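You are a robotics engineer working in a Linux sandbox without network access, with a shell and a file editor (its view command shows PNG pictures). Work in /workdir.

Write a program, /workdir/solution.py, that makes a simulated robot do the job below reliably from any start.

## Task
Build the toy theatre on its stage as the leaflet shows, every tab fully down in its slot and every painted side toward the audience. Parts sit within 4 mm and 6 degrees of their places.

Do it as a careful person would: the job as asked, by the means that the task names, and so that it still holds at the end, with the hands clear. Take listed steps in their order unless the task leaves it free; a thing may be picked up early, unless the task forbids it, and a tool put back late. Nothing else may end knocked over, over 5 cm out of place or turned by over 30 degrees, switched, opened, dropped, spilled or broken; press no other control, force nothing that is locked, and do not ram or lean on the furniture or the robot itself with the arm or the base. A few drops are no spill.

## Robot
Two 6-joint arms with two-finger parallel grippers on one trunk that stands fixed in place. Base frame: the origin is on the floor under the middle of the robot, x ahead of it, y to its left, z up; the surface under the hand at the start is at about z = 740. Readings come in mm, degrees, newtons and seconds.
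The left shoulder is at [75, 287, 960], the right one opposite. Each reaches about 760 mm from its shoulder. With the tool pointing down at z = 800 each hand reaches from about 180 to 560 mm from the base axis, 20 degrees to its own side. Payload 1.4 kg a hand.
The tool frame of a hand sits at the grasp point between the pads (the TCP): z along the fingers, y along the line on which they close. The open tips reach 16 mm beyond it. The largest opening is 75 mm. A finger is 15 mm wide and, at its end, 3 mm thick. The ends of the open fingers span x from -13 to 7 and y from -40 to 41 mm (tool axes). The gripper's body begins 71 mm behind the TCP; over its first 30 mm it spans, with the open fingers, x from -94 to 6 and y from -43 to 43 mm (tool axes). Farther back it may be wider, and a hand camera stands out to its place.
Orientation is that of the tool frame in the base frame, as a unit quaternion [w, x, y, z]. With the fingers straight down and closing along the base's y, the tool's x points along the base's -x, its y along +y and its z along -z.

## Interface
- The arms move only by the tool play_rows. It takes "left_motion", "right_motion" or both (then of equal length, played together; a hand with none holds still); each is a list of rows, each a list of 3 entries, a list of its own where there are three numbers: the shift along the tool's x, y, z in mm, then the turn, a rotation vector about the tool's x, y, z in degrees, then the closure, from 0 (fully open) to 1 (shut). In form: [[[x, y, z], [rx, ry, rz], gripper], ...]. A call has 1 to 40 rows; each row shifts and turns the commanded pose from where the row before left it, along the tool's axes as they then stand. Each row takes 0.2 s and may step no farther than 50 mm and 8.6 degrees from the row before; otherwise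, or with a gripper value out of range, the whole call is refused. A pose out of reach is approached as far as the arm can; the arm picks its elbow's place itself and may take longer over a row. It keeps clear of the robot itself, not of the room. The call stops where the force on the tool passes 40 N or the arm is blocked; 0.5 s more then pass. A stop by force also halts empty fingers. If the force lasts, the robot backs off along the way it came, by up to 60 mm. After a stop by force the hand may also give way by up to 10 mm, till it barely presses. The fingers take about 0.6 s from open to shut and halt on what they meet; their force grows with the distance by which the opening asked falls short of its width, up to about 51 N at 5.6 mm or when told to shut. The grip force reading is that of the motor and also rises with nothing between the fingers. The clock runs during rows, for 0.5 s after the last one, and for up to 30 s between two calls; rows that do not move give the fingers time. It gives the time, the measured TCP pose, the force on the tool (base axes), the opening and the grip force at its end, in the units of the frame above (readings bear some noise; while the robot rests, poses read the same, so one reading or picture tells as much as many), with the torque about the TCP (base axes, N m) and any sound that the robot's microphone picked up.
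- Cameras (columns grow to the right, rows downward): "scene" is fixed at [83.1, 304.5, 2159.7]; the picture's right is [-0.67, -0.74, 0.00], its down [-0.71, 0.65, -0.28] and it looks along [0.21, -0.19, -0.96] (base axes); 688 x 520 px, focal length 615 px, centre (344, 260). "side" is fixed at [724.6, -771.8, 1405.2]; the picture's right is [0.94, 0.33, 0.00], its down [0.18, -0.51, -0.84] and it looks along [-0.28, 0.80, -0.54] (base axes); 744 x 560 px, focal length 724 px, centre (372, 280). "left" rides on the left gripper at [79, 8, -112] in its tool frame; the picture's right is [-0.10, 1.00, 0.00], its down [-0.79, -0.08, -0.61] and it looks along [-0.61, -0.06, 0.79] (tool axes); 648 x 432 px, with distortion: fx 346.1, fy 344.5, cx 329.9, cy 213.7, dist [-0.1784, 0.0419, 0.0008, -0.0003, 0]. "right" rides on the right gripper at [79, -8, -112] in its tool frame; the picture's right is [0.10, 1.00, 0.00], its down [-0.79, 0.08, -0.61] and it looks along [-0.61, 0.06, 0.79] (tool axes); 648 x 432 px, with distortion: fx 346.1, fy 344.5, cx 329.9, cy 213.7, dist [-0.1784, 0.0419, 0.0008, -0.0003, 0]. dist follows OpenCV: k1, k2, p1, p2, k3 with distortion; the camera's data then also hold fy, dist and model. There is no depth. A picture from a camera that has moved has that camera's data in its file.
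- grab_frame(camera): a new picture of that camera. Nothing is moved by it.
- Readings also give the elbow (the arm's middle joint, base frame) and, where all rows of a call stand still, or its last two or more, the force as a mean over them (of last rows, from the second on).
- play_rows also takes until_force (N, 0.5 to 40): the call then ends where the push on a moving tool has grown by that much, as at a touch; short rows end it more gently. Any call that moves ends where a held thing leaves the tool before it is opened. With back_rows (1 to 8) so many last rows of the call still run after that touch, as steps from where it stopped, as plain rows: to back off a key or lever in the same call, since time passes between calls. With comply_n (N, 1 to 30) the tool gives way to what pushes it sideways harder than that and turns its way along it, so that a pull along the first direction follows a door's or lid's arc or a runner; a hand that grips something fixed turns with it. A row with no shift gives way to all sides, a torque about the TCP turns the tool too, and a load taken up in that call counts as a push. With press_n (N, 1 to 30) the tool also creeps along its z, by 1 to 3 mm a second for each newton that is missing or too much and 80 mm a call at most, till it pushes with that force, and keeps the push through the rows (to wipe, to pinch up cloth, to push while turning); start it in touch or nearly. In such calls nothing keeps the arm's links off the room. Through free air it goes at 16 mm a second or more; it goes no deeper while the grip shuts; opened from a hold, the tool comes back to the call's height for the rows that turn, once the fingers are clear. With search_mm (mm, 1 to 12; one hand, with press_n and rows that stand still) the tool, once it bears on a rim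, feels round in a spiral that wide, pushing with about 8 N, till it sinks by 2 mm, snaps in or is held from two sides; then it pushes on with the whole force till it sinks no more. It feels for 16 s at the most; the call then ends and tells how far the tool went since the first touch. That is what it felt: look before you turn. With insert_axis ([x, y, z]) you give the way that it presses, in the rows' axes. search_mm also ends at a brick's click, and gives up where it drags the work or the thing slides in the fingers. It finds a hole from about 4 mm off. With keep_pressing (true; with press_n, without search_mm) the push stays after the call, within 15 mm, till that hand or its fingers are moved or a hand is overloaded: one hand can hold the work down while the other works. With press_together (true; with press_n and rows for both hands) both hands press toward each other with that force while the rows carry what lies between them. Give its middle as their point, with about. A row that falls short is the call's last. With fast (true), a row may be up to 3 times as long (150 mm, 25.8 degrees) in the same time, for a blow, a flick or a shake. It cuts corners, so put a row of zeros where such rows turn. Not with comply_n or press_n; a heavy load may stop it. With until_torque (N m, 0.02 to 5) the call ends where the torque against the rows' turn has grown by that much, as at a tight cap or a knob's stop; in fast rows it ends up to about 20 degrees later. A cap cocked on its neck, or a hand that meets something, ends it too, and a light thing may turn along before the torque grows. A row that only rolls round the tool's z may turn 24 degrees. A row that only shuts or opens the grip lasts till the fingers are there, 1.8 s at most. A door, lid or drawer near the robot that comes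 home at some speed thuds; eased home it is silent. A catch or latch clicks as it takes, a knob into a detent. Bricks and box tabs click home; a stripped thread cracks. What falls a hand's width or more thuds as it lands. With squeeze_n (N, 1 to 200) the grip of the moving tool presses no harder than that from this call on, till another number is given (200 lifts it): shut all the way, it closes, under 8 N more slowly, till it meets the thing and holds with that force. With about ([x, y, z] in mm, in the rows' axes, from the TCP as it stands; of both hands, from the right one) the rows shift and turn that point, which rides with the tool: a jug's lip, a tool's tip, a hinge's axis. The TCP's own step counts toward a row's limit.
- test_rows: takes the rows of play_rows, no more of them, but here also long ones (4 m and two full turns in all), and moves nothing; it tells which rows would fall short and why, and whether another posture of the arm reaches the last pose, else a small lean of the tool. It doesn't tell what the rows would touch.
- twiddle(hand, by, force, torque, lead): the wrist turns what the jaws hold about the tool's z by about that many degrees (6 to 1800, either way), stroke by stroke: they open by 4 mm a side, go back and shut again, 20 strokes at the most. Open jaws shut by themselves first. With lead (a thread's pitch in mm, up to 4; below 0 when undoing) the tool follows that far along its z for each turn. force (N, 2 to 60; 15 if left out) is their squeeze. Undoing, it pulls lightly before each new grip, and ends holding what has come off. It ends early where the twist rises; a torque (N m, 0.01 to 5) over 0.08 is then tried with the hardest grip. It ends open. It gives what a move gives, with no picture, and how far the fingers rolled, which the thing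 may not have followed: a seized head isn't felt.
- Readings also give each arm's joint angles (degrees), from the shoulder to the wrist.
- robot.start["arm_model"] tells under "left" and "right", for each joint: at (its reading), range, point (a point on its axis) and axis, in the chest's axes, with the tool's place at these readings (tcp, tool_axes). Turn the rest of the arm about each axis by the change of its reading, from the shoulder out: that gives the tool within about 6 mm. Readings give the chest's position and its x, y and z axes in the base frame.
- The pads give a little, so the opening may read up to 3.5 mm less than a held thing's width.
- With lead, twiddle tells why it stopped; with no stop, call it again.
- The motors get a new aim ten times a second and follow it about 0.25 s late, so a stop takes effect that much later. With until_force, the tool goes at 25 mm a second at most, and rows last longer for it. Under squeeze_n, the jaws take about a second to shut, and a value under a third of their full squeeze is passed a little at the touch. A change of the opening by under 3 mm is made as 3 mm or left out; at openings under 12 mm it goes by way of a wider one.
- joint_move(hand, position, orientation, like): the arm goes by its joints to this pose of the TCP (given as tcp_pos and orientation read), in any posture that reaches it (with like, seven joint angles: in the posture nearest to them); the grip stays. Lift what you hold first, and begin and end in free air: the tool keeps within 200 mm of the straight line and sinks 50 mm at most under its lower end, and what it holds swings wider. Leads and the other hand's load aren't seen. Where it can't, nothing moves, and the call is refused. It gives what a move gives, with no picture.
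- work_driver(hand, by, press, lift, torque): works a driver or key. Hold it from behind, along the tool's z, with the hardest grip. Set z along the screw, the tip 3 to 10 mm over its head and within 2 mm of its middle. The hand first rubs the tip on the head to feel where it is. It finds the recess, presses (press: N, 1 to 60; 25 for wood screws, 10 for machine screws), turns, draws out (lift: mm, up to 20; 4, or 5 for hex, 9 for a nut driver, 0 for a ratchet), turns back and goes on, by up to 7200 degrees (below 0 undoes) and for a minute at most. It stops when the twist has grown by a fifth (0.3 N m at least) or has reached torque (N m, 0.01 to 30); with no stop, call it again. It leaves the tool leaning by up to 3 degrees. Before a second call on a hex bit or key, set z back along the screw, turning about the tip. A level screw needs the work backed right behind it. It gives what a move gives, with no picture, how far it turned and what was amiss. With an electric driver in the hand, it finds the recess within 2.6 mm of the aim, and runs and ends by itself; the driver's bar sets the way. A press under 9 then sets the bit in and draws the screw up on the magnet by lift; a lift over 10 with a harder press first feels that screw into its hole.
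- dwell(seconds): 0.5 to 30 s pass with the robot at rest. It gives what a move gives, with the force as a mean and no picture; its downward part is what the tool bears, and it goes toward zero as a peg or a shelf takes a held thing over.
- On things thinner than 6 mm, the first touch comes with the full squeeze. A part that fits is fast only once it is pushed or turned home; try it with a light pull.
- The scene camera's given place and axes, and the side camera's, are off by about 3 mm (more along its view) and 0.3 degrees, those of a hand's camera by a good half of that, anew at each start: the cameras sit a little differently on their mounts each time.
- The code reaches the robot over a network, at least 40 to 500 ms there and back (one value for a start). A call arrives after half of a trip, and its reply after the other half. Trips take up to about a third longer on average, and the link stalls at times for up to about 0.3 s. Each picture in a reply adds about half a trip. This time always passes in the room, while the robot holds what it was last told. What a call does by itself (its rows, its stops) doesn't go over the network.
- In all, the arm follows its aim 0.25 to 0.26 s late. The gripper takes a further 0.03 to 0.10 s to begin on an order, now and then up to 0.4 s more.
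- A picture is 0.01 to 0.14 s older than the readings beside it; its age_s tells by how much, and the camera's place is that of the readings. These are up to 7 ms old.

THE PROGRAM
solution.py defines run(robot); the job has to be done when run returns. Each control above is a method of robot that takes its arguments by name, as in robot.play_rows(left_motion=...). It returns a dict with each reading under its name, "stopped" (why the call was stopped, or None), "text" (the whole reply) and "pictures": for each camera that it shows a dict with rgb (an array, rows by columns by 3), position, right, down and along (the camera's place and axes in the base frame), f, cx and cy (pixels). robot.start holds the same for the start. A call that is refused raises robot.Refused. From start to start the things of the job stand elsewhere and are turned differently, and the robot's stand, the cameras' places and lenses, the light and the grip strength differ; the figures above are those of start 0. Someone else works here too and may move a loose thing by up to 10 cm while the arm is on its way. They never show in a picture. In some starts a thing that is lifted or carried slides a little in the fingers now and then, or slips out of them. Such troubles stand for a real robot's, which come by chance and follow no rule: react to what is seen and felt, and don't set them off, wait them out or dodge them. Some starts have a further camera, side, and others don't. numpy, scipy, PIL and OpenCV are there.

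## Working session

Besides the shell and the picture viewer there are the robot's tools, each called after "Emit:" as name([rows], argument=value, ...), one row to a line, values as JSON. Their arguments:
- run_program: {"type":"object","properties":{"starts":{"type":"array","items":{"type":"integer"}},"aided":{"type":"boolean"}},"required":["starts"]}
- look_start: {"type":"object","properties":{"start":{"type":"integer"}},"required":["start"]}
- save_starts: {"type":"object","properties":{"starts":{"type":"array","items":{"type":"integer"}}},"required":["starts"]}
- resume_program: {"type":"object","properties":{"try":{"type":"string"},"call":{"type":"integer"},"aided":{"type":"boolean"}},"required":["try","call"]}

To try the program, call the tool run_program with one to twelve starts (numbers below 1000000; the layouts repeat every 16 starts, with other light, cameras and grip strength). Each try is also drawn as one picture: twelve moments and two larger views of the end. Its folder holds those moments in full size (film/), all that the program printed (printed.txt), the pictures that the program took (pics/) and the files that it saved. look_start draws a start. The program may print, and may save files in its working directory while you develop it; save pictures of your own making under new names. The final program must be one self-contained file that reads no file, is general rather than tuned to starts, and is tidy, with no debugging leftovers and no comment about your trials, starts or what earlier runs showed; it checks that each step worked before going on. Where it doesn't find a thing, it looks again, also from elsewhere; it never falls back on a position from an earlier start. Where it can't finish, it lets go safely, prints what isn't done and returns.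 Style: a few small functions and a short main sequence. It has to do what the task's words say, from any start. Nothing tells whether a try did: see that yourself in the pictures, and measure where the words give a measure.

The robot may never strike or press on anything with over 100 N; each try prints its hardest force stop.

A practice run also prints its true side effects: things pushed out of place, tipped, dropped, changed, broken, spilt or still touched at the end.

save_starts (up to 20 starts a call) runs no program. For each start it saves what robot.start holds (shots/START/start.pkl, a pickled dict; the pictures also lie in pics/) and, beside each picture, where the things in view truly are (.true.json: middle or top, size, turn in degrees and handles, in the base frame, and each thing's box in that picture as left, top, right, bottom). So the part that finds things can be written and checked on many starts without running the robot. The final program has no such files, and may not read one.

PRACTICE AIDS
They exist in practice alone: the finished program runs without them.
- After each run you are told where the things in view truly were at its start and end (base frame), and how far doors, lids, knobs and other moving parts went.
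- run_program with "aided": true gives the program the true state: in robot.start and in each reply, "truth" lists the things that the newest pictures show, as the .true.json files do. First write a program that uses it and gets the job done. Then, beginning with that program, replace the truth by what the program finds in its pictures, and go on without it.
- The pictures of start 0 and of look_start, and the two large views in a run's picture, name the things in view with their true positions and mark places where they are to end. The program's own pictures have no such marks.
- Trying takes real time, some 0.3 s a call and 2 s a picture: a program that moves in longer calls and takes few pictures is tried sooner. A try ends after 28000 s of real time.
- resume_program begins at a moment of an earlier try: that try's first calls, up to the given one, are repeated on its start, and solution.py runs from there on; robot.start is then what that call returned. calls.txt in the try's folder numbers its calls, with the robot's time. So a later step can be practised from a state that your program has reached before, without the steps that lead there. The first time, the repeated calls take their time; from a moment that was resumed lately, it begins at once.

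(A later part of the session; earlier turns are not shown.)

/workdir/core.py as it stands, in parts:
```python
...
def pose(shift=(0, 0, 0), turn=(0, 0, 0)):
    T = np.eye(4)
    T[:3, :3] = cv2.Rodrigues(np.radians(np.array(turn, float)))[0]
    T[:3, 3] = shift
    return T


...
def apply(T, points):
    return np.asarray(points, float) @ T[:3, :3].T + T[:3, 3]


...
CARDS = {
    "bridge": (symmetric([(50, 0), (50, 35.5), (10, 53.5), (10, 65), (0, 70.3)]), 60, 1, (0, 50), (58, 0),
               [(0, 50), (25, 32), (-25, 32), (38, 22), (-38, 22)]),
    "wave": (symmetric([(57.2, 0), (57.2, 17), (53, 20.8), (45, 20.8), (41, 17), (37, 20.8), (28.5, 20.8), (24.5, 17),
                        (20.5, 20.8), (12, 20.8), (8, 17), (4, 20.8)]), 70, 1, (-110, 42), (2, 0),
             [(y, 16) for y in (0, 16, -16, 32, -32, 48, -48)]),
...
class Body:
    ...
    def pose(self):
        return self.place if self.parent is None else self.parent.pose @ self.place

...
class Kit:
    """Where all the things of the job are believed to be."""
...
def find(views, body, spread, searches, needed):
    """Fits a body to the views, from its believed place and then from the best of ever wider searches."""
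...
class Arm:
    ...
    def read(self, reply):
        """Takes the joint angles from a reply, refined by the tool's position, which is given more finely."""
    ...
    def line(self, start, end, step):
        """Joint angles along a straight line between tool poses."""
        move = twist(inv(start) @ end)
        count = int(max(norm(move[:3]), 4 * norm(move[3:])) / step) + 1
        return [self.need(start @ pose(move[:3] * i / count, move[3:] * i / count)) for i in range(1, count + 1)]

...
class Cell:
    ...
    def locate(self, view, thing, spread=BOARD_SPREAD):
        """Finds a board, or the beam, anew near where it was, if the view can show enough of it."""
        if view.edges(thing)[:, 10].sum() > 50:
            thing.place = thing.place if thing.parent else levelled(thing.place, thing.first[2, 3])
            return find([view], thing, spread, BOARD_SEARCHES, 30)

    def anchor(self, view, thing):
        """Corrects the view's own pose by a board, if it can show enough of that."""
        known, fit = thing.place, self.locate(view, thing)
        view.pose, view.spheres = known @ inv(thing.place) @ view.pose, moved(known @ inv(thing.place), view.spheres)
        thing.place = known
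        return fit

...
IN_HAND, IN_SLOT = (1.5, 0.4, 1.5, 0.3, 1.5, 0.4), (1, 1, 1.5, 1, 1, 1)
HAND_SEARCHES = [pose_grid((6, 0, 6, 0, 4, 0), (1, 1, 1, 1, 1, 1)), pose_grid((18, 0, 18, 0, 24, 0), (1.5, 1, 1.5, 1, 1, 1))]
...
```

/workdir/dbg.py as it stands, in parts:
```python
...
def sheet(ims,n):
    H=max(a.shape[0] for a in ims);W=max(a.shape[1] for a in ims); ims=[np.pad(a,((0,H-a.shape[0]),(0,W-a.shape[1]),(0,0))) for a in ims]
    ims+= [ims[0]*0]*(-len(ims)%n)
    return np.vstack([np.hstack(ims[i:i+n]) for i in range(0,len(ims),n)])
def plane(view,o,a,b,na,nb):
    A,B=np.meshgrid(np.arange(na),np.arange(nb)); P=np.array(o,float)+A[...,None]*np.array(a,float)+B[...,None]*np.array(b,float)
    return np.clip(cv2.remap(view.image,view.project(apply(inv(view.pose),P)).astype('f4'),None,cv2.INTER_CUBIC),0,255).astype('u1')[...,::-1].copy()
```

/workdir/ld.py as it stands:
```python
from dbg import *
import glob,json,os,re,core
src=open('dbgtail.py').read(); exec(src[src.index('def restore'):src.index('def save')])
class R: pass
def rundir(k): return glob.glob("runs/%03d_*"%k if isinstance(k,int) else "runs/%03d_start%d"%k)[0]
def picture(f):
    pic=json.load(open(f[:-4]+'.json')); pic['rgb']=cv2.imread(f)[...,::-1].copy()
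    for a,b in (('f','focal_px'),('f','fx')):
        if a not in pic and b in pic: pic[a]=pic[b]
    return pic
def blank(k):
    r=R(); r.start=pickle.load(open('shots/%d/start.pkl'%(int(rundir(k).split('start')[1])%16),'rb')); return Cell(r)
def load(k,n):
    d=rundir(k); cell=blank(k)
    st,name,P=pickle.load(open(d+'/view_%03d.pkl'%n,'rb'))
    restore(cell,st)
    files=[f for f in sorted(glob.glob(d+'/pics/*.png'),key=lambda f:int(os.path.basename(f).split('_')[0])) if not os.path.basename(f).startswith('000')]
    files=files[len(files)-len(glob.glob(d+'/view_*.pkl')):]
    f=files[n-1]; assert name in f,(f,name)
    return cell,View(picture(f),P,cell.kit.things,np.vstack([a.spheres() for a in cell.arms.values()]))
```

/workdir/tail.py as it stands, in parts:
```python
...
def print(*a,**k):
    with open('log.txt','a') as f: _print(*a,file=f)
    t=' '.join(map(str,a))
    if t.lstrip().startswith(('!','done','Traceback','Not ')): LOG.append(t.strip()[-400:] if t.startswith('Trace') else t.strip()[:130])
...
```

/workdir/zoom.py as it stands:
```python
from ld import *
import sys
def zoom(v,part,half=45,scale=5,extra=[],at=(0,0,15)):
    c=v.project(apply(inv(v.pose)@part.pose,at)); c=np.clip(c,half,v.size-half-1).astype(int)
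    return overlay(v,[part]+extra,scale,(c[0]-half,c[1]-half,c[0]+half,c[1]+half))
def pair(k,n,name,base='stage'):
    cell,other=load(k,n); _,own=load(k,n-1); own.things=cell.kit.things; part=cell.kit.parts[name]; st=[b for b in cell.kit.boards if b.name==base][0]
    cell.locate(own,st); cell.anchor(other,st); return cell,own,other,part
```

View /workdir/v/a.png

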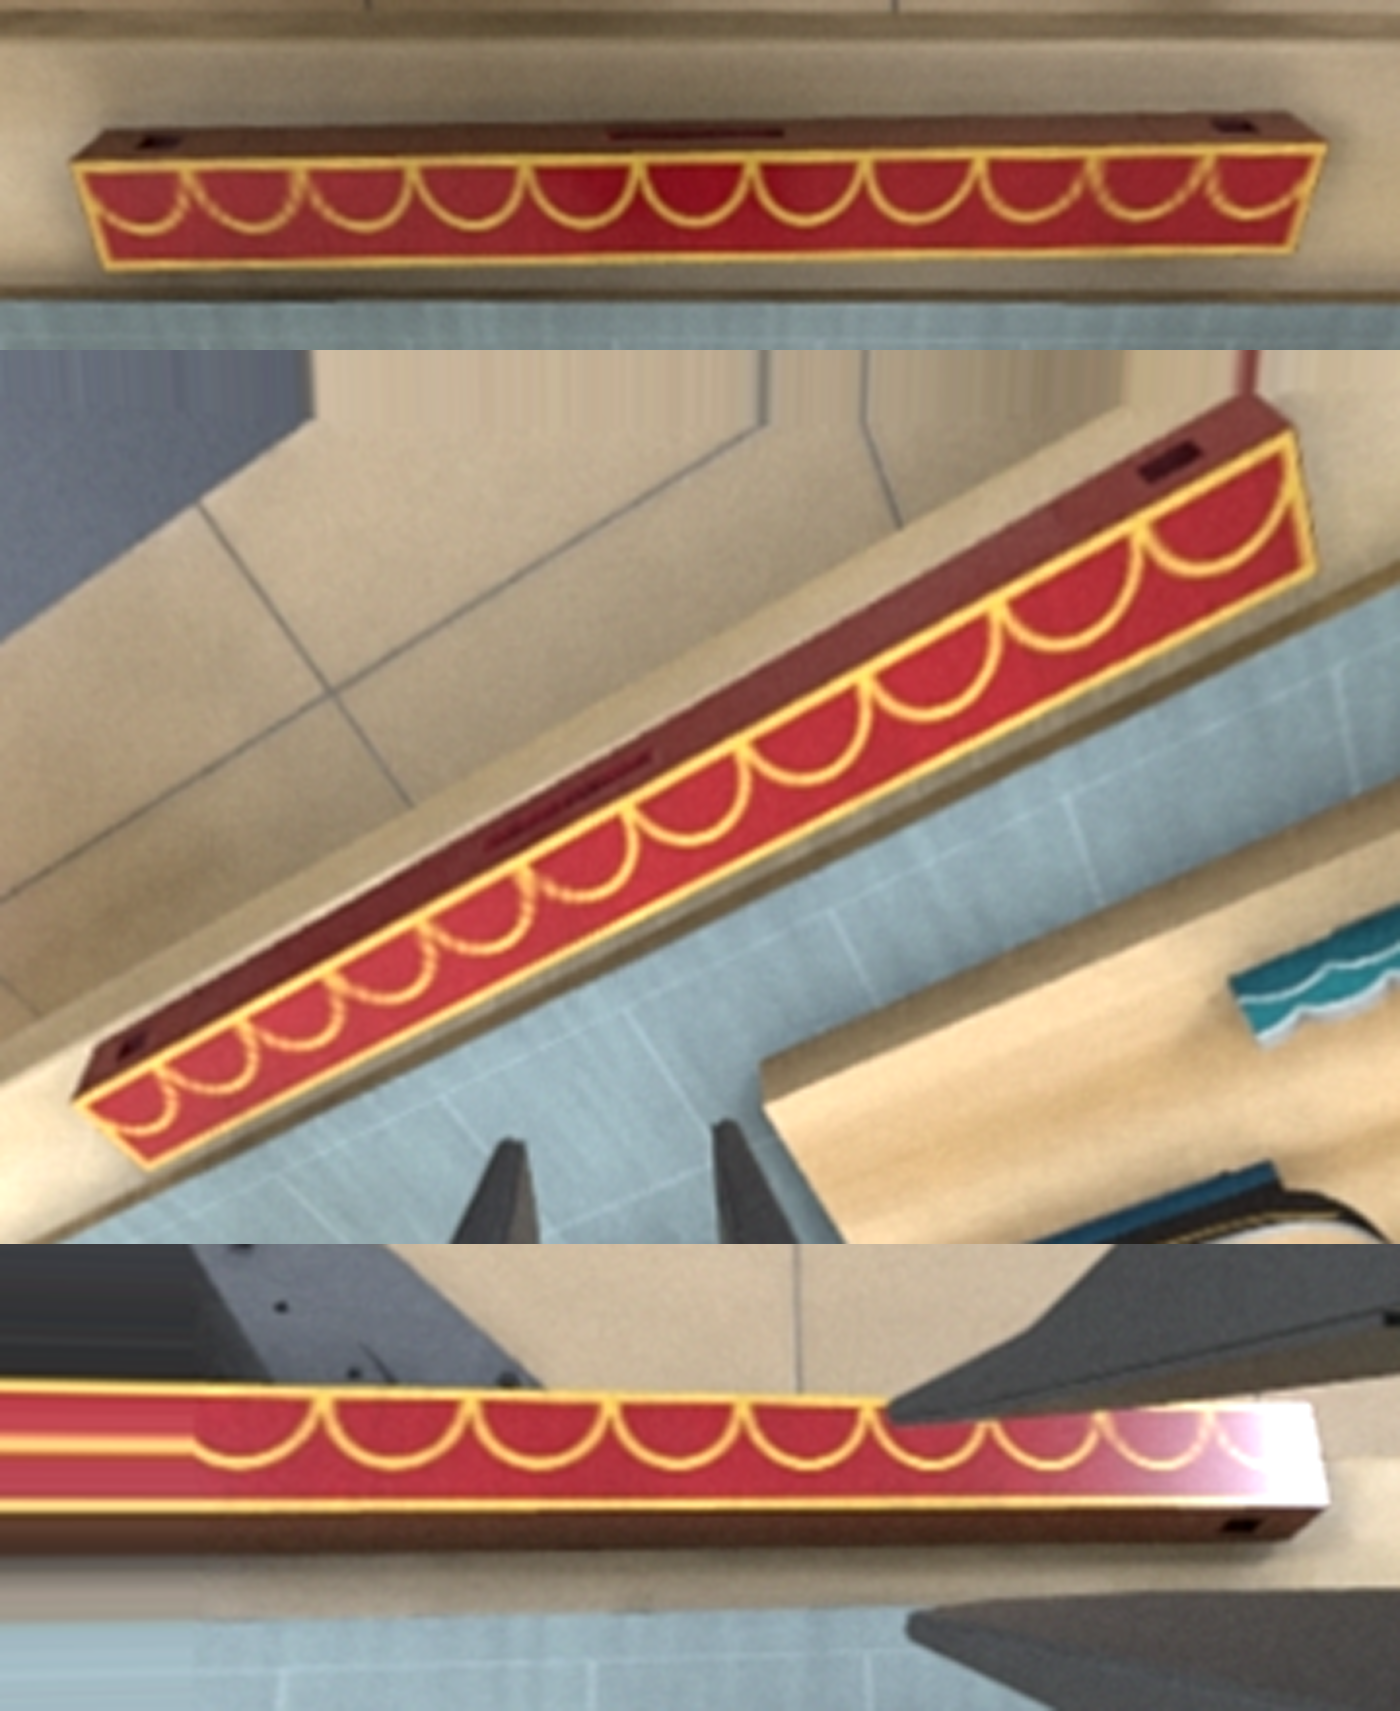

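```bash
cd /workdir; cat > t53.py <<'E'
from zoom import *
ims=[]
for n in (76,80,101):
    cell,own,other,part=pair((21,26),n,'wave')
    for v in (own,other): ims.append(zoom(v,part,half=85,scale=4,at=(0,0,5)))
cv2.imwrite('v/a.png',sheet([i[120:560] for i in ims],2))
E
python3 t53.py
```

```text
(no output)
```

View /workdir/v/a.png

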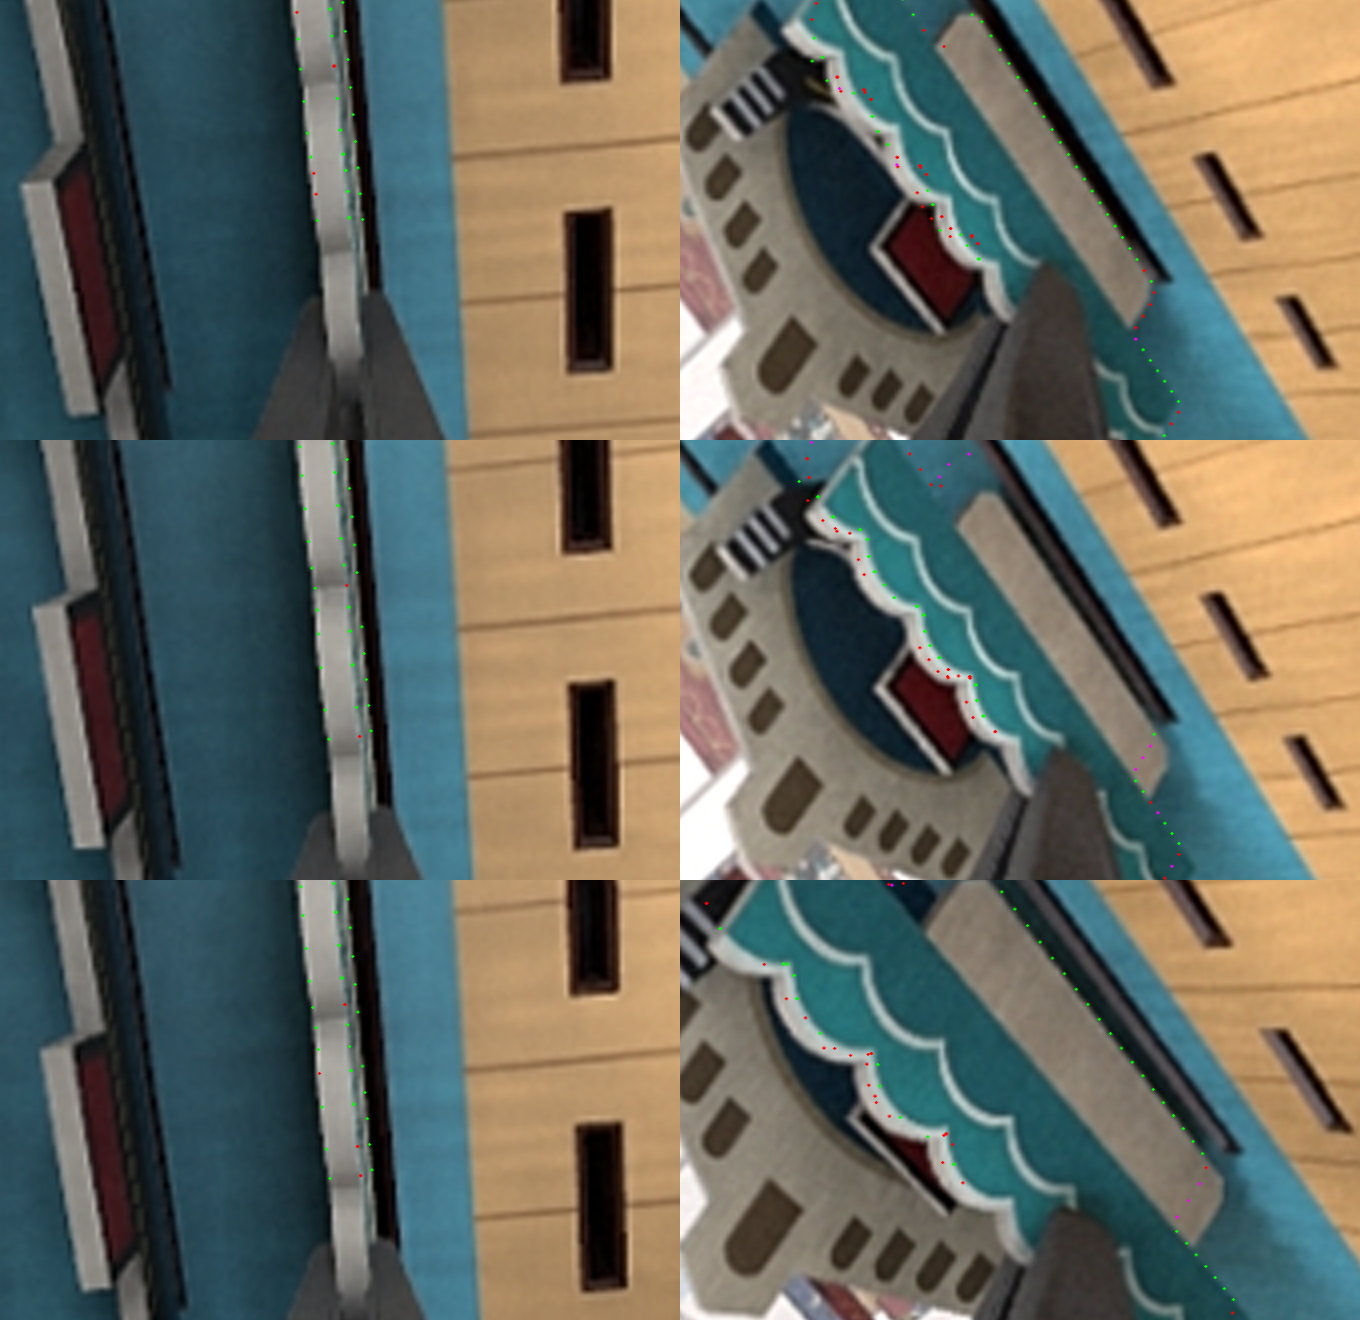

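```bash
cd /workdir; grep -n '== wave' -A60 runs/021_start21/log.txt | grep -v ' loc ' | cut -c1-130 | head -50
cat > bench0.py <<'E'
"""collects the in-hand view pairs of runs into bench/*.pkl (located views, fitted place)"""
from ld import *
import sys
os.makedirs('bench',exist_ok=True)
def collect(k):
    log=open(rundir(k)+'/log.txt').read().split('\n'); out=[]
    for i,l in enumerate(log):
        m=re.match(r'\s+fit v(\d+) (.*?) n\d',l)
        if not m: continue
        n=int(m.group(1)); st=pickle.load(open(rundir(k)+'/view_%03d.pkl'%n,'rb'))[0]
        held=[j for j,t in enumerate(st['things']) if t[0] and t[0][0]=='arm']
        if held and n not in out: out.append(n)
    return out
if __name__=='__main__':
  for k in eval(sys.argv[1]):
    print(k,collect(k))
E
python3 bench0.py "[(18,0),(18,13),(20,13),(21,21),(21,26)]"
```

```text
91:== wave t346 c124 p42 r427
92-   pick wave t346 c124 p42 r430 left cost 6.2 pinch(48,16) z=(-0.00,-0.17,-0.98) open 21
95-       grip 0 2.5
96-   insert t372 c133 p44 r450 stage [2. 0. 0.]
99-     fit v46 wave n72 0.71 d[0.33, 0.37, 0.4] mv[ 0.3 -5.6 -2.   0.6 -0.2  0. ]
100-       tab 2.08 h 22.1 [ 2.1 -1.4  9.8 -0.5 -0.4  0. ]
101-       tab 0.88 h 17.7 [ 0.8  0.9  5.6 -0.2 -0.2 -0.1]
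102-       tab 1.83 h 19.9 [ 1.7  0.5  7.9 -0.1 -0.3  0.3]
103-       tab 0.54 h 19.1 [ 0.3  0.5  7.  -0.1 -0.2  0.1]
106-     fit v48 wave n73 0.67 d[0.34, 0.37, 0.4] mv[ 0.3 -1.3  0.1  0.2 -0.2  0. ]
107-       tab 0.65 h 20.5 [ 0.6  0.6  8.4  0.1 -0.3  0. ]
108-       tab 1.83 h 10.2 [ 1.8 -0.4 -1.8 -0.  -0.5  0. ]
109-       tab 1.83 h 10.2 [ 1.8 -0.4 -1.8 -0.  -0.5  0. ]
110-       tab 2.09 h 21.6 [ 2.  -1.1  9.4 -0.4 -0.3  0.1]
111-       tab 1.83 h 18.7 [ 1.8  0.2  6.7 -0.1 -0.3 -0.1]
112-       tab 0.44 h 16.9 [ 0.3  0.3  4.8  0.2  0.1 -0.2]
115-     fit v50 wave n68 0.67 d[0.35, 0.38, 0.38] mv[ 0.3  0.7  0.  -0.1 -0.2  0. ]
116-       tab 0.92 h 16.8 [-0.   0.9  4.7  0.1  0.1 -0.2]
117-       tab 1.34 h 15.5 [-0.3  1.3  3.3  0.2  0.1  0.2]
118-       tab 1.65 h 18.5 [ 1.6 -1.6  6.3 -0.2 -0.3  0.1]
119-       tab 0.66 h 15.7 [-0.6  0.3  3.7 -0.   0.2 -0. ]
122-     fit v52 wave n69 0.68 d[0.33, 0.37, 0.37] mv[ 0.4 -0.7  0.1  0.  -0.3  0.1]
123-       tab 0.90 h 15.3 [-0.8 -0.9  3.3  0.   0.1 -0. ]
124-       tab 2.54 h 10.4 [ 0.3 -2.5 -1.7 -0.2 -0.1  0. ]
125-       tab 2.54 h 10.4 [ 0.3 -2.5 -1.7 -0.2 -0.1  0. ]
126-       tab 1.11 h 17.3 [ 0.8 -1.1  5.2 -0.  -0.2 -0.1]
127-       tab 0.98 h 14.9 [-1.  -0.2  2.9  0.1  0.2  0. ]
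128-       tab 0.84 h 18.3 [-0.4 -0.8  6.2 -0.2 -0.1 -0. ]
129-       tab 1.03 h 14.9 [-0.1  1.   2.8  0.1  0.1 -0.2]
130-       tab 1.16 h 16.3 [ 0.9  1.2  4.2 -0.2  0.2 -0. ]
133-     fit v54 wave n67 0.74 d[0.36, 0.38, 0.44] mv[ 0.1  8.3 -9.  -0.2 -0.  -0. ]
134-       tab 9.94 h 7.7 [ 0.8  9.9 -4.5 -0.4  0.4 -0.1]
135-       tab 1.32 h 14.6 [-1.2 -0.3  2.5  0.2  0.1 -0.2]
136-       tab 1.05 h 13.1 [-0.9  0.4  1.1  0.1 -0.  -0.2]
137-       tab 0.33 h 16.5 [ 0.3  0.1  4.5 -0.1 -0.1 -0.1]
140-     fit v56 wave n47 0.61 d[0.37, 0.39, 0.47] mv[ 0.   0.   0.2  0.1  0.  -0. ]
141-       tab 0.19 h 16.3 [ 0.2  0.1  4.3 -0.   0.1 -0. ]
142-       tab 0.20 h 6.1 [ 0.1 -0.2 -5.9 -0.1  0.  -0.1]
143-       tab 0.84 h 0.5 [  0.5  -0.8 -11.6  -0.1  -0.1  -0.1]
144-       grip 21.0 21.3
147-     fit v58 wave n189 0.75 d[0.07, 0.17, 0.14] mv[-1.  -0.4  1.4  0.   3.  -0.1]
148-   released wave True [-1.  -0.4  1.4  0.   3.  -0.1]
149-== pull stage t477 c181 p58 r636
150-== harlequin t477 c181 p58 r636
151-   pick harlequin t477 c181 p58 r636 right cost 4.8 pinch(-0,44) z=(0.00,0.17,-0.98) open 29
(18, 0) [27, 29, 31, 33, 35, 37, 42, 44, 49, 51, 56, 58, 60, 65, 67, 69, 79, 81, 83, 85]
(18, 13) [20, 22, 27, 29, 34, 36, 38, 40, 45, 47, 52, 54, 59, 61, 63, 68, 70, 75, 77, 79, 81, 86, 88, 93, 95, 100, 102, 104, 109, 111]
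(20, 13) [3, 5, 10, 12, 17, 19, 21, 26, 28, 35, 37, 42, 44, 46]
(21, 21) [21, 23, 28, 30, 32, 34, 36, 38, 40, 46, 48, 50, 52, 54, 56, 61, 63, 68, 70, 72, 74, 76, 78, 80, 82, 84, 89, 91, 93, 98, 100, 105, 107, 109, 114, 116, 118, 120, 122, 124, 129, 131, 133, 135, 137, 139, 141, 143, 145, 147, 155, 157, 159, 164, 166, 171, 173, 178, 180, 182]
(21, 26) [27, 29, 34, 36, 38, 40, 42, 44, 46, 48, 50, 52, 54, 56, 59, 61, 63, 65, 67, 69, 74, 76, 78, 80, 82, 84, 86, 88, 90, 92, 94, 97, 99, 101, 103, 105, 107, 109, 111, 113, 115, 117, 120, 122, 124, 126, 128, 130, 132, 134, 136, 138, 140, 142]
```

```bash
cd /workdir; cat > bench1.py <<'E'
"""stores located view pairs for the in-hand benchmark"""
from bench0 import *
def store(k):
    for n in collect(k):
        f='bench/%d_%d_%03d.pkl'%(*k,n)
        if os.path.exists(f): continue
        cell,other=load(k,n); _,own=load(k,n-1); own.things=cell.kit.things
        part=[t for t in cell.kit.things if isinstance(t.parent,Arm)][0]; arm=part.parent
        base=min(cell.kit.boards,key=lambda b:norm(b.pose[:2,3]-part.pose[:2,3]))
        try: ok=[cell.locate(own,base),cell.anchor(other,base)]
        except Trouble: print('fail',k,n); continue
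        nxt=rundir(k)+'/view_%03d.pkl'%(n+1); after=None
        if os.path.exists(nxt):
            t=pickle.load(open(nxt,'rb'))[0]['things'][cell.kit.things.index(part)]
            after=t[1] if t[0] and t[0][0]=='arm' else None
        pickle.dump(dict(k=k,n=n,name=part.name,base=base.name,place=base.place,ok=[o is not None for o in ok],pose=other.pose,spheres=other.spheres,after=after),open(f,'wb'))
def case(f):
    d=pickle.load(open(f,'rb')); k,n=d['k'],d['n']
    cell,other=load(k,n); _,own=load(k,n-1); own.things=cell.kit.things
    [b for b in cell.kit.boards if b.name==d['base']][0].place=d['place']; other.pose,other.spheres=d['pose'],d['spheres']
    return d,cell,[v for v,o in zip((own,other),d['ok']) if o],cell.kit.parts[d['name']]
if __name__=='__main__':
    for k in eval(sys.argv[1]): store(k)
E
(python3 bench1.py "[(18,0),(18,13),(20,13)]" & python3 bench1.py "[(21,21),(21,26)]"; wait); ls bench | wc -l
cat > t54.py <<'E'
from bench1 import *
R={}
for f in sorted(glob.glob('bench/*.pkl')):
    d=pickle.load(open(f,'rb'))
    if d['after'] is not None or d['name'] not in CARDS: continue   # the last look before going in
    d,cell,views,part=case(f)
    try: find(views,part,IN_HAND,HAND_SEARCHES,12)
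    except Trouble: continue
    v=views[-1]; cam=apply(inv(part.pose),v.pose[:3,3]); T=part.pose
    S=6; hw=int(max(-part.low[1],part.high[1])+6); top=int(part.high[2]+6)
    im=plane(v,apply(T,(-1.5*np.sign(-cam[0]),hw,top)),-T[:3,1]/S,-T[:3,2]/S,2*hw*S,(top+18)*S)
    R.setdefault(d['name'],[]).append((f,im,cam,hw,top))
pickle.dump(R,open('rect.pkl','wb')); print({k:[(r[0][6:-4],r[2].round()) for r in v] for k,v in R.items()})
E
python3 t54.py
```

```text
178
{'bridge': [('18_0_037', array([-174., -105.,   80.])), ('18_13_022', array([-230., -128.,   93.])), ('21_21_023', array([-205., -117.,  163.])), ('21_26_029', array([-174., -103.,   86.]))], 'gondola': [('18_0_044', array([-199., -123.,  162.])), ('18_13_029', array([-228., -130.,   99.])), ('21_21_040', array([-207.,  116.,  164.])), ('21_26_069', array([-207., -117.,  163.]))], 'wave': [('18_0_051', array([-219., -137.,   97.])), ('18_0_060', array([-218., -131.,   96.])), ('18_0_069', array([-219., -139.,   96.])), ('18_13_040', array([-171., -205.,   95.])), ('21_21_056', array([-208., -113.,  151.])), ('21_26_142', array([-177., -105.,   81.]))], 'harlequin': [('18_0_085', array([-204.,  114.,  157.])), ('18_13_047', array([-203.,  118.,  165.])), ('21_21_063', array([-165.,  201.,   99.]))], 'lady': [('18_13_054', array([-204.,  122.,  159.])), ('21_21_084', array([-169.,  204.,  101.]))], 'clown': [('18_13_063', array([-205.,  123.,  159.])), ('21_21_093', array([-223.,  -59.,  163.]))], 'doctor': [('18_13_070', array([-205.,  121.,  156.])), ('21_21_100', array([-168.,  204.,   99.]))], 'pink house': [('18_13_081', array([-230., -125.,   91.])), ('21_21_109', array([-207., -114.,  167.]))], 'orange house': [('18_13_088', array([-252.,   69.,   91.])), ('21_21_124', array([-203., -118.,  156.]))], 'backdrop':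 [('18_13_095', array([-175., -196.,   91.])), ('18_13_104', array([-173., -196.,   94.])), ('21_21_147', array([-214., -251.,  103.]))], 'left curtain': [('18_13_111', array([-235.,   38.,  160.])), ('20_13_005', array([-231.,   40.,  160.])), ('21_21_159', array([-230.,  -64.,  155.]))], 'right curtain': [('20_13_012', array([-229.,  -57.,  154.])), ('21_21_166', array([-292.,   60.,  194.]))], 'crest': [('20_13_046', array([-228.,   37.,  278.]))]}
```

```bash
cd /workdir; cat > t55.py <<'E'
from dbg import *
import sys
R=pickle.load(open('rect.pkl','rb')); S=6
def show(name,i,z=1):
    f,im,cam,hw,top=R[name][i]; im=cv2.resize(np.clip(im*1.4,0,255).astype('u1'),None,fx=z,fy=z,interpolation=cv2.INTER_CUBIC)
    o=Kit().parts[name].faces[0][0][:,1:]; p=np.c_[(hw-o[:,0])*S*z,(top-o[:,1])*S*z]
    cv2.polylines(im,[(p*16).astype('i4')],True,(0,255,0),1,cv2.LINE_AA,4); return im
ims=[show(*a) for a in eval(sys.argv[1])]
cv2.imwrite('v/a.png',sheet(ims,int(sys.argv[2])))
E
python3 t55.py "[('wave',2),('wave',3),('wave',4),('wave',5),('gondola',0),('gondola',1),('gondola',2),('gondola',3),('bridge',0),('bridge',2)]" 2
```

```text
(no output)
```

View /workdir/v/a.png

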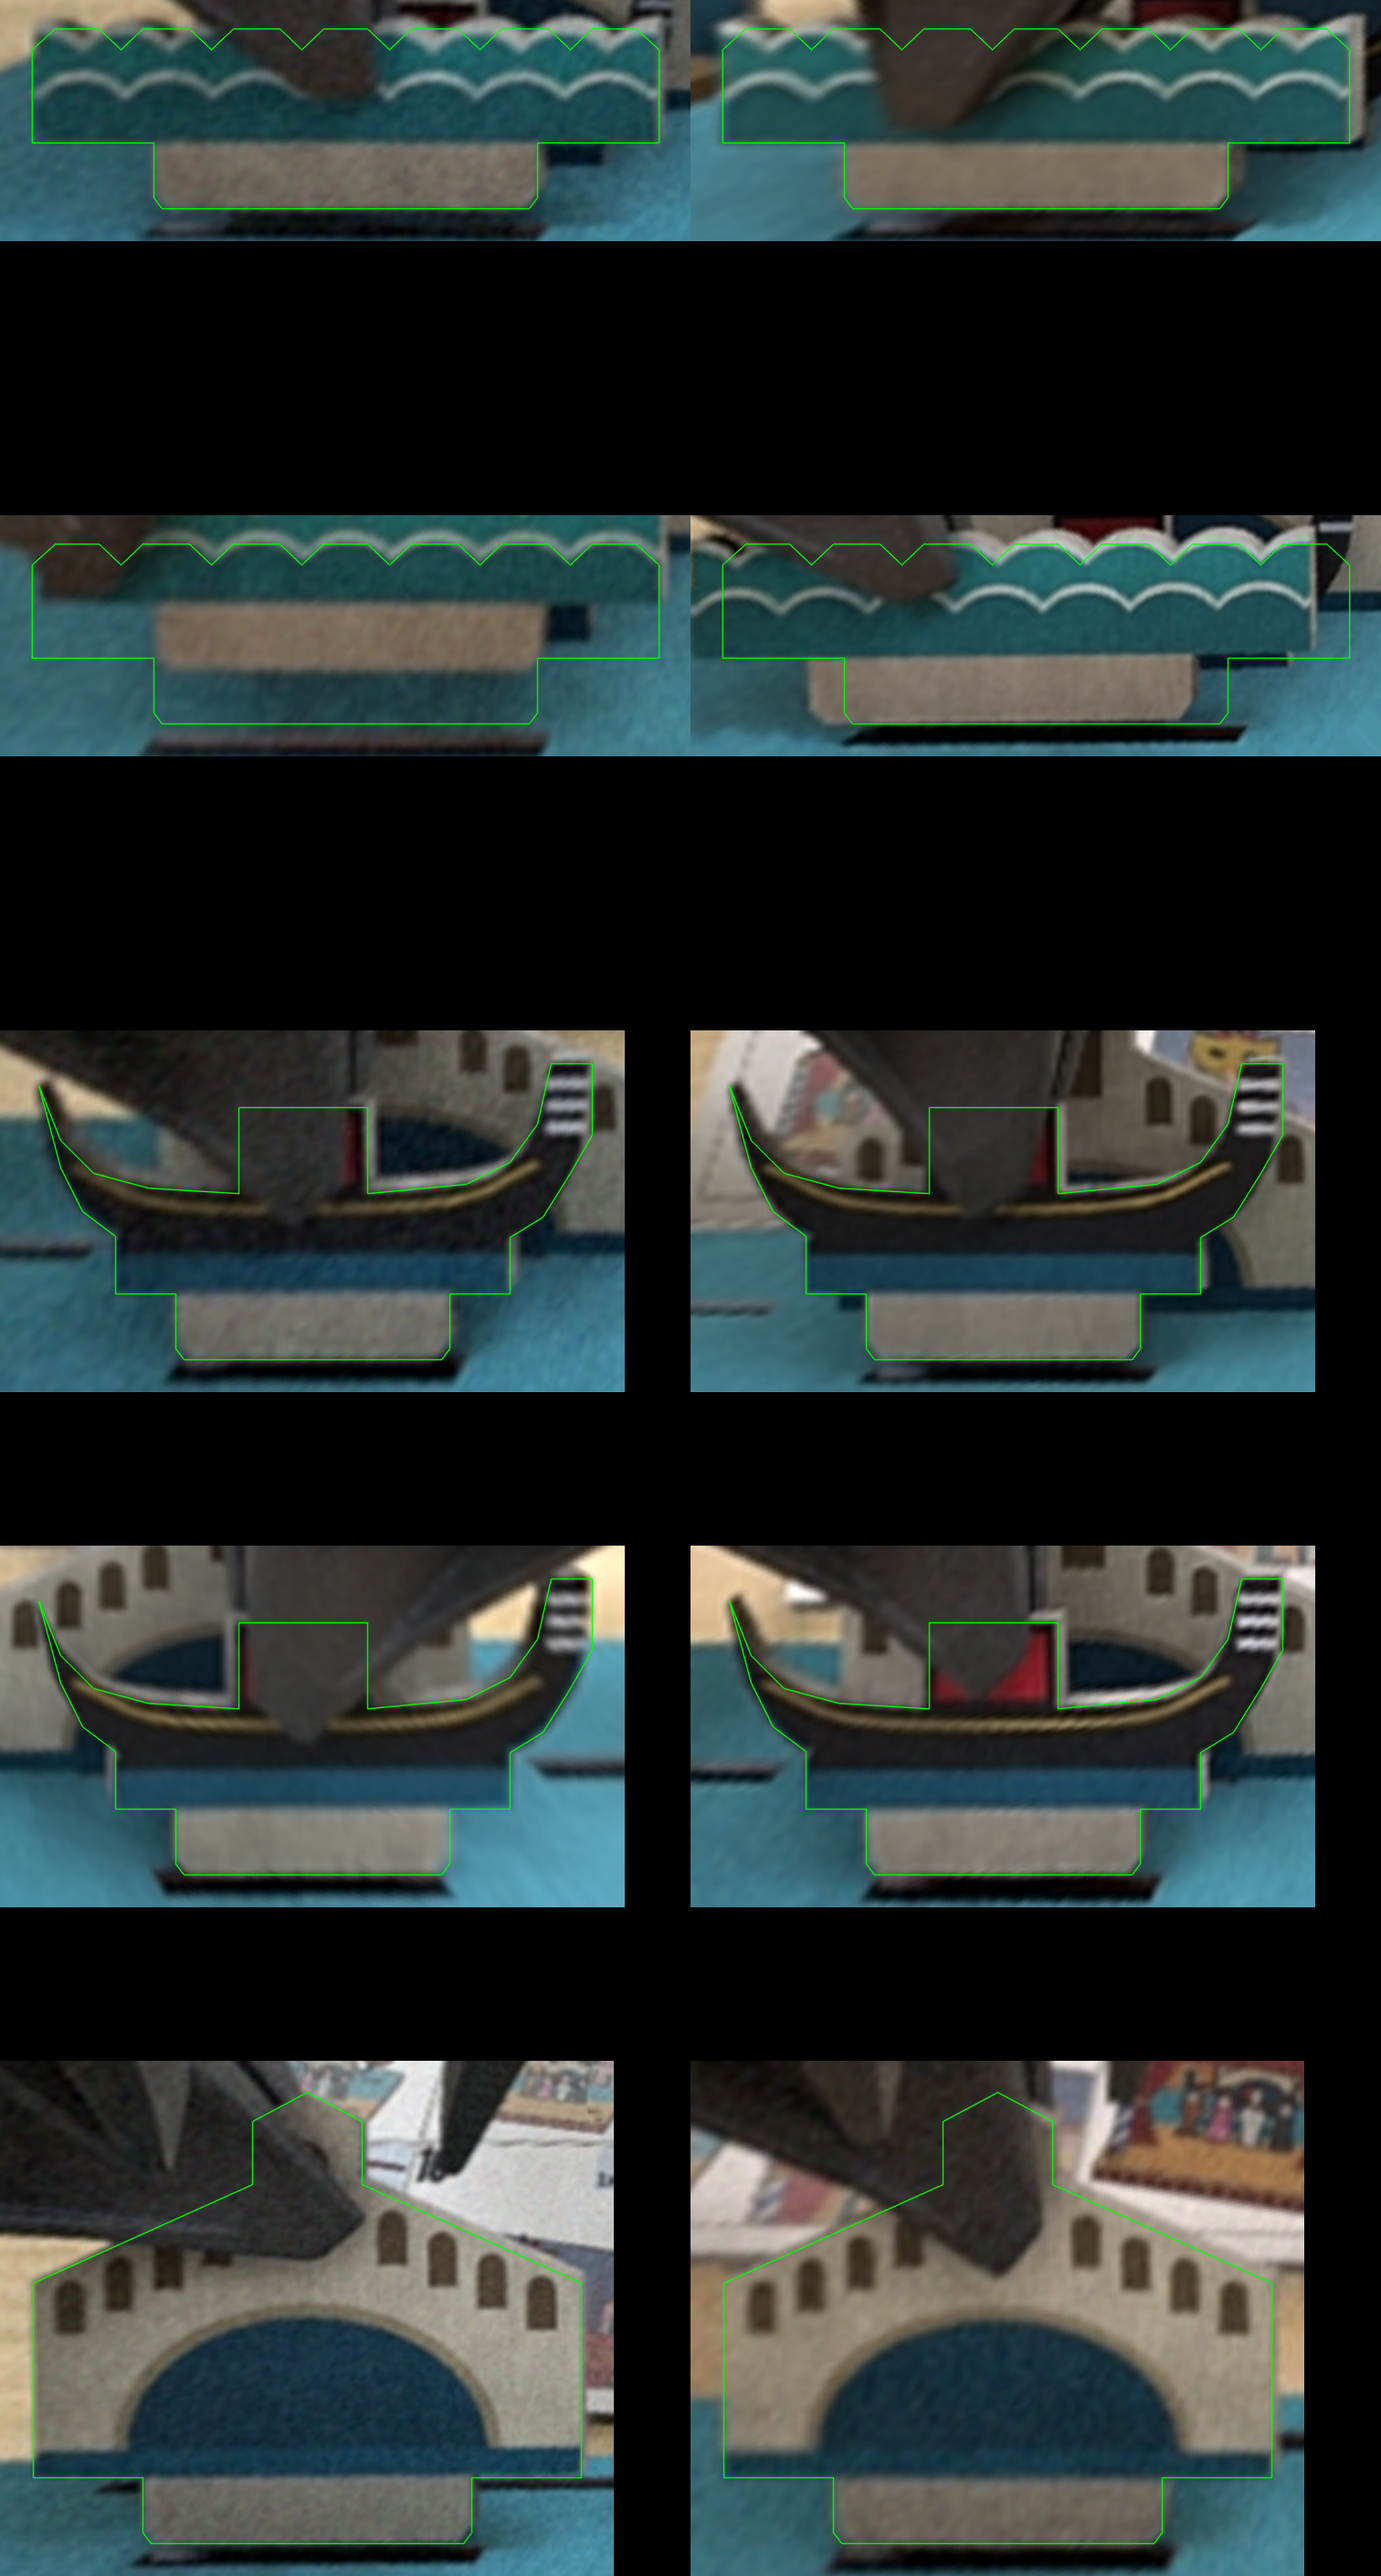

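```bash
cd /workdir; python3 t55.py "[('harlequin',0),('harlequin',1),('harlequin',2),('lady',0),('lady',1),('clown',0),('clown',1),('doctor',0),('doctor',1),('crest',0)]" 5; cp v/a.png v/b.png; python3 t55.py "[('pink house',0,0.7),('orange house',0,0.7),('left curtain',0,0.7),('right curtain',0,0.7),('wave',3,1)]" 5
```

```text
(no output)
```

View /workdir/v/b.png

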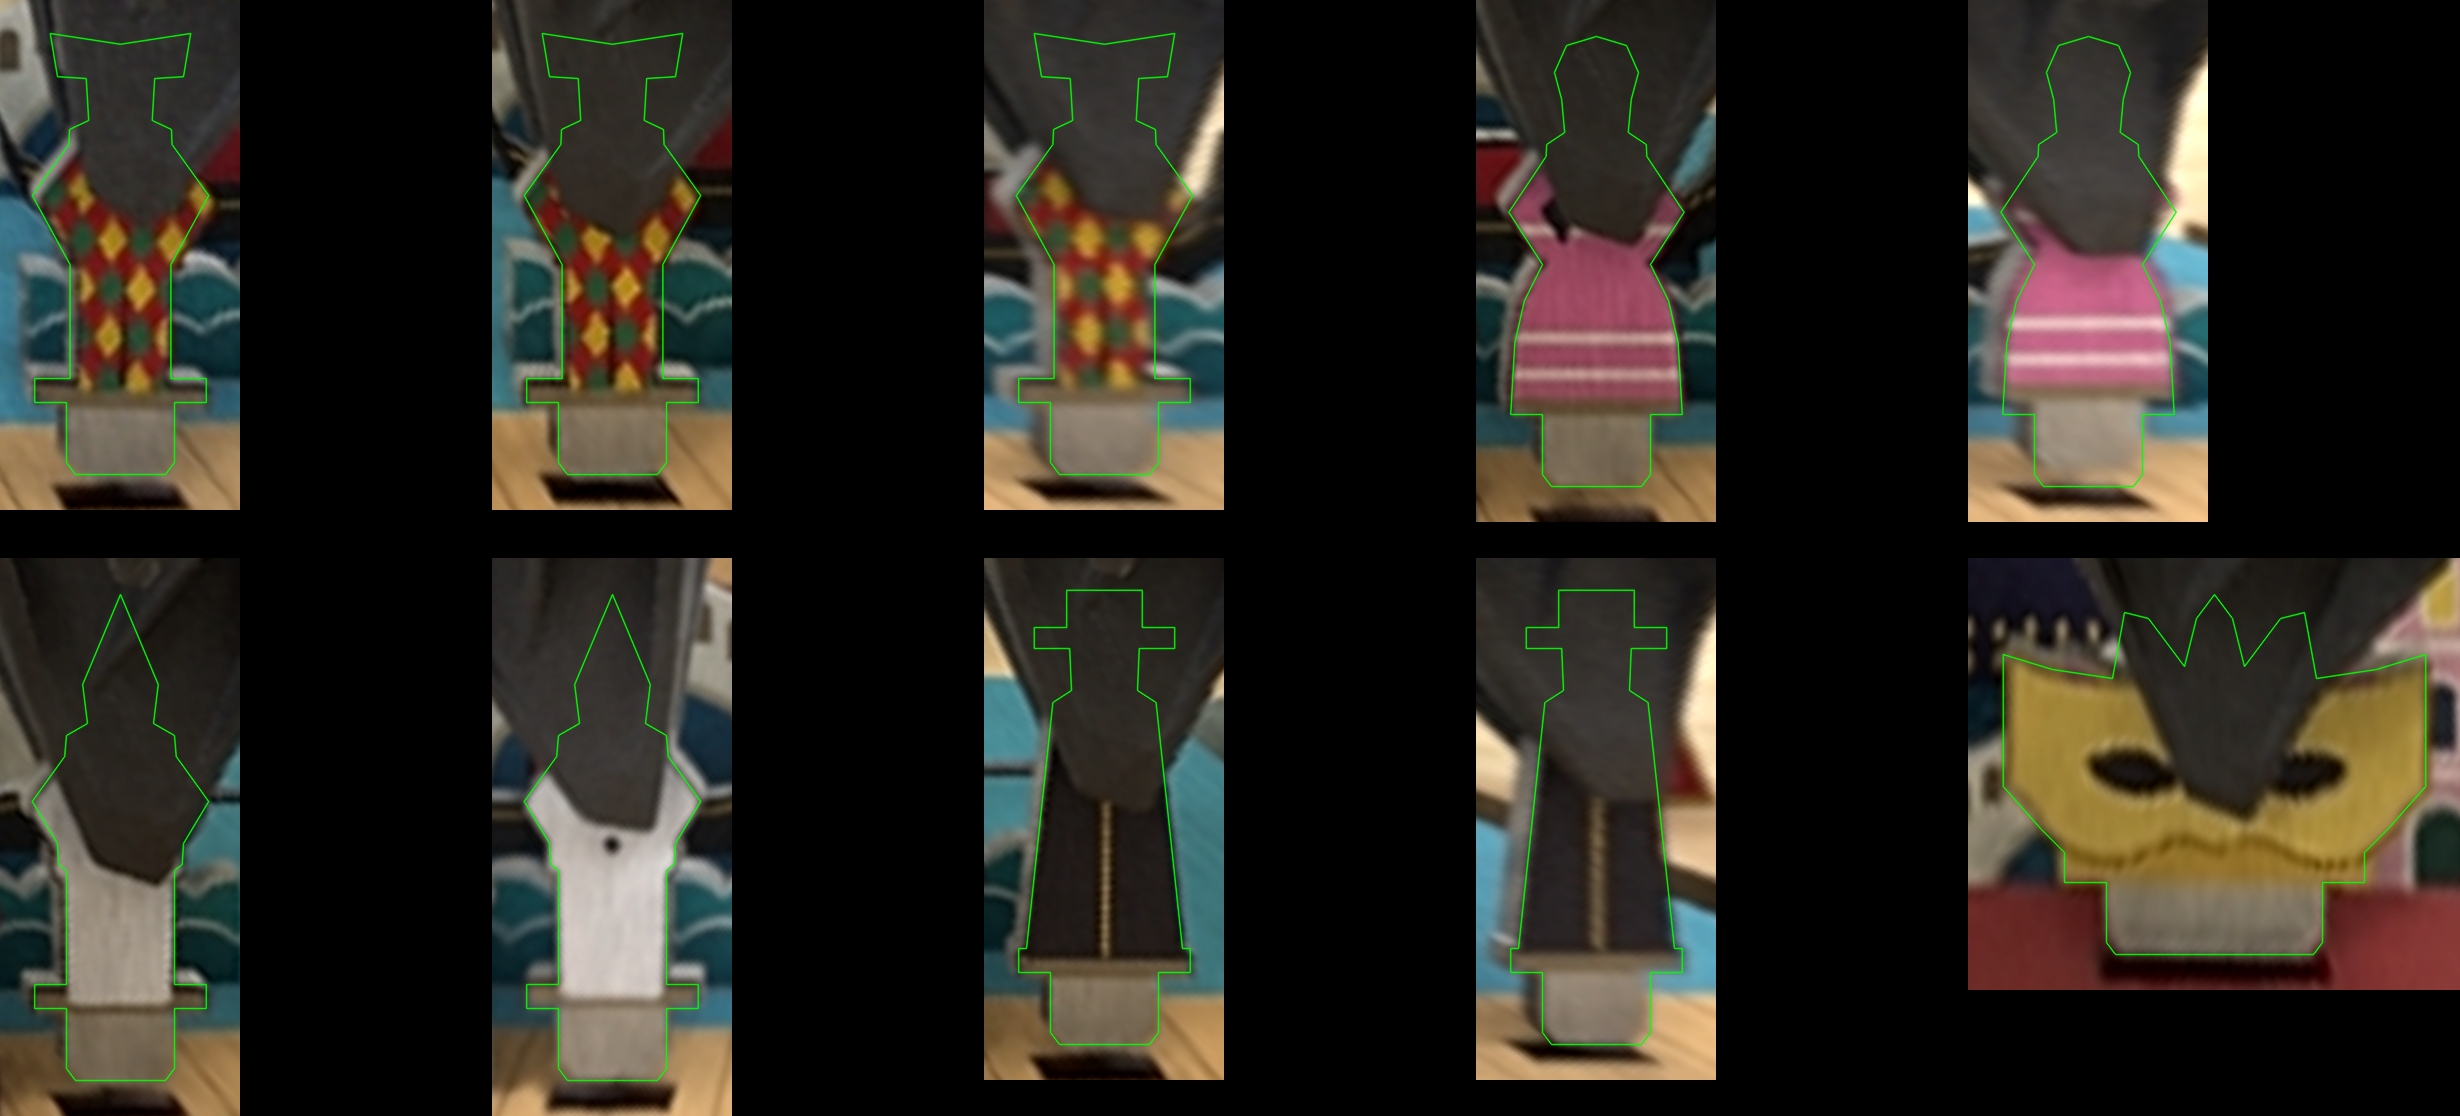

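```bash
cd /workdir; cat > t56.py <<'E'
from bench1 import *
ims=[]
for f,dy in (('bench/21_26_142.pkl',6.2),('bench/18_13_040.pkl',0)):
    d,cell,views,part=case(f); v=views[-1]; T=part.pose@pose((0,dy,0)); S=12
    im=np.clip(plane(v,apply(T,(-1.5,62,28)),-T[:3,1]/S,-T[:3,2]/S,124*S,44*S)*1.5,0,255).astype('u1')
    for y in range(-56,57,8): cv2.line(im,((62-y)*S,0),((62-y)*S,44*S),(0,255,0) if y%16==0 else (0,100,255),1)
    for z in (0,16,18,20,22): cv2.line(im,(0,(28-z)*S),(124*S,(28-z)*S),(255,0,255),1)
    ims.append(im)
a=cv2.imread('v/a.png'); a=cv2.resize(a,None,fx=0.42,fy=0.42,interpolation=cv2.INTER_AREA)
cv2.imwrite('v/b.png',np.vstack(ims))
E
python3 t56.py;  python3 t55.py "[('pink house',0,1),('orange house',0,1),('left curtain',0,1),('right curtain',0,1)]" 4
```

```text
(no output)
```

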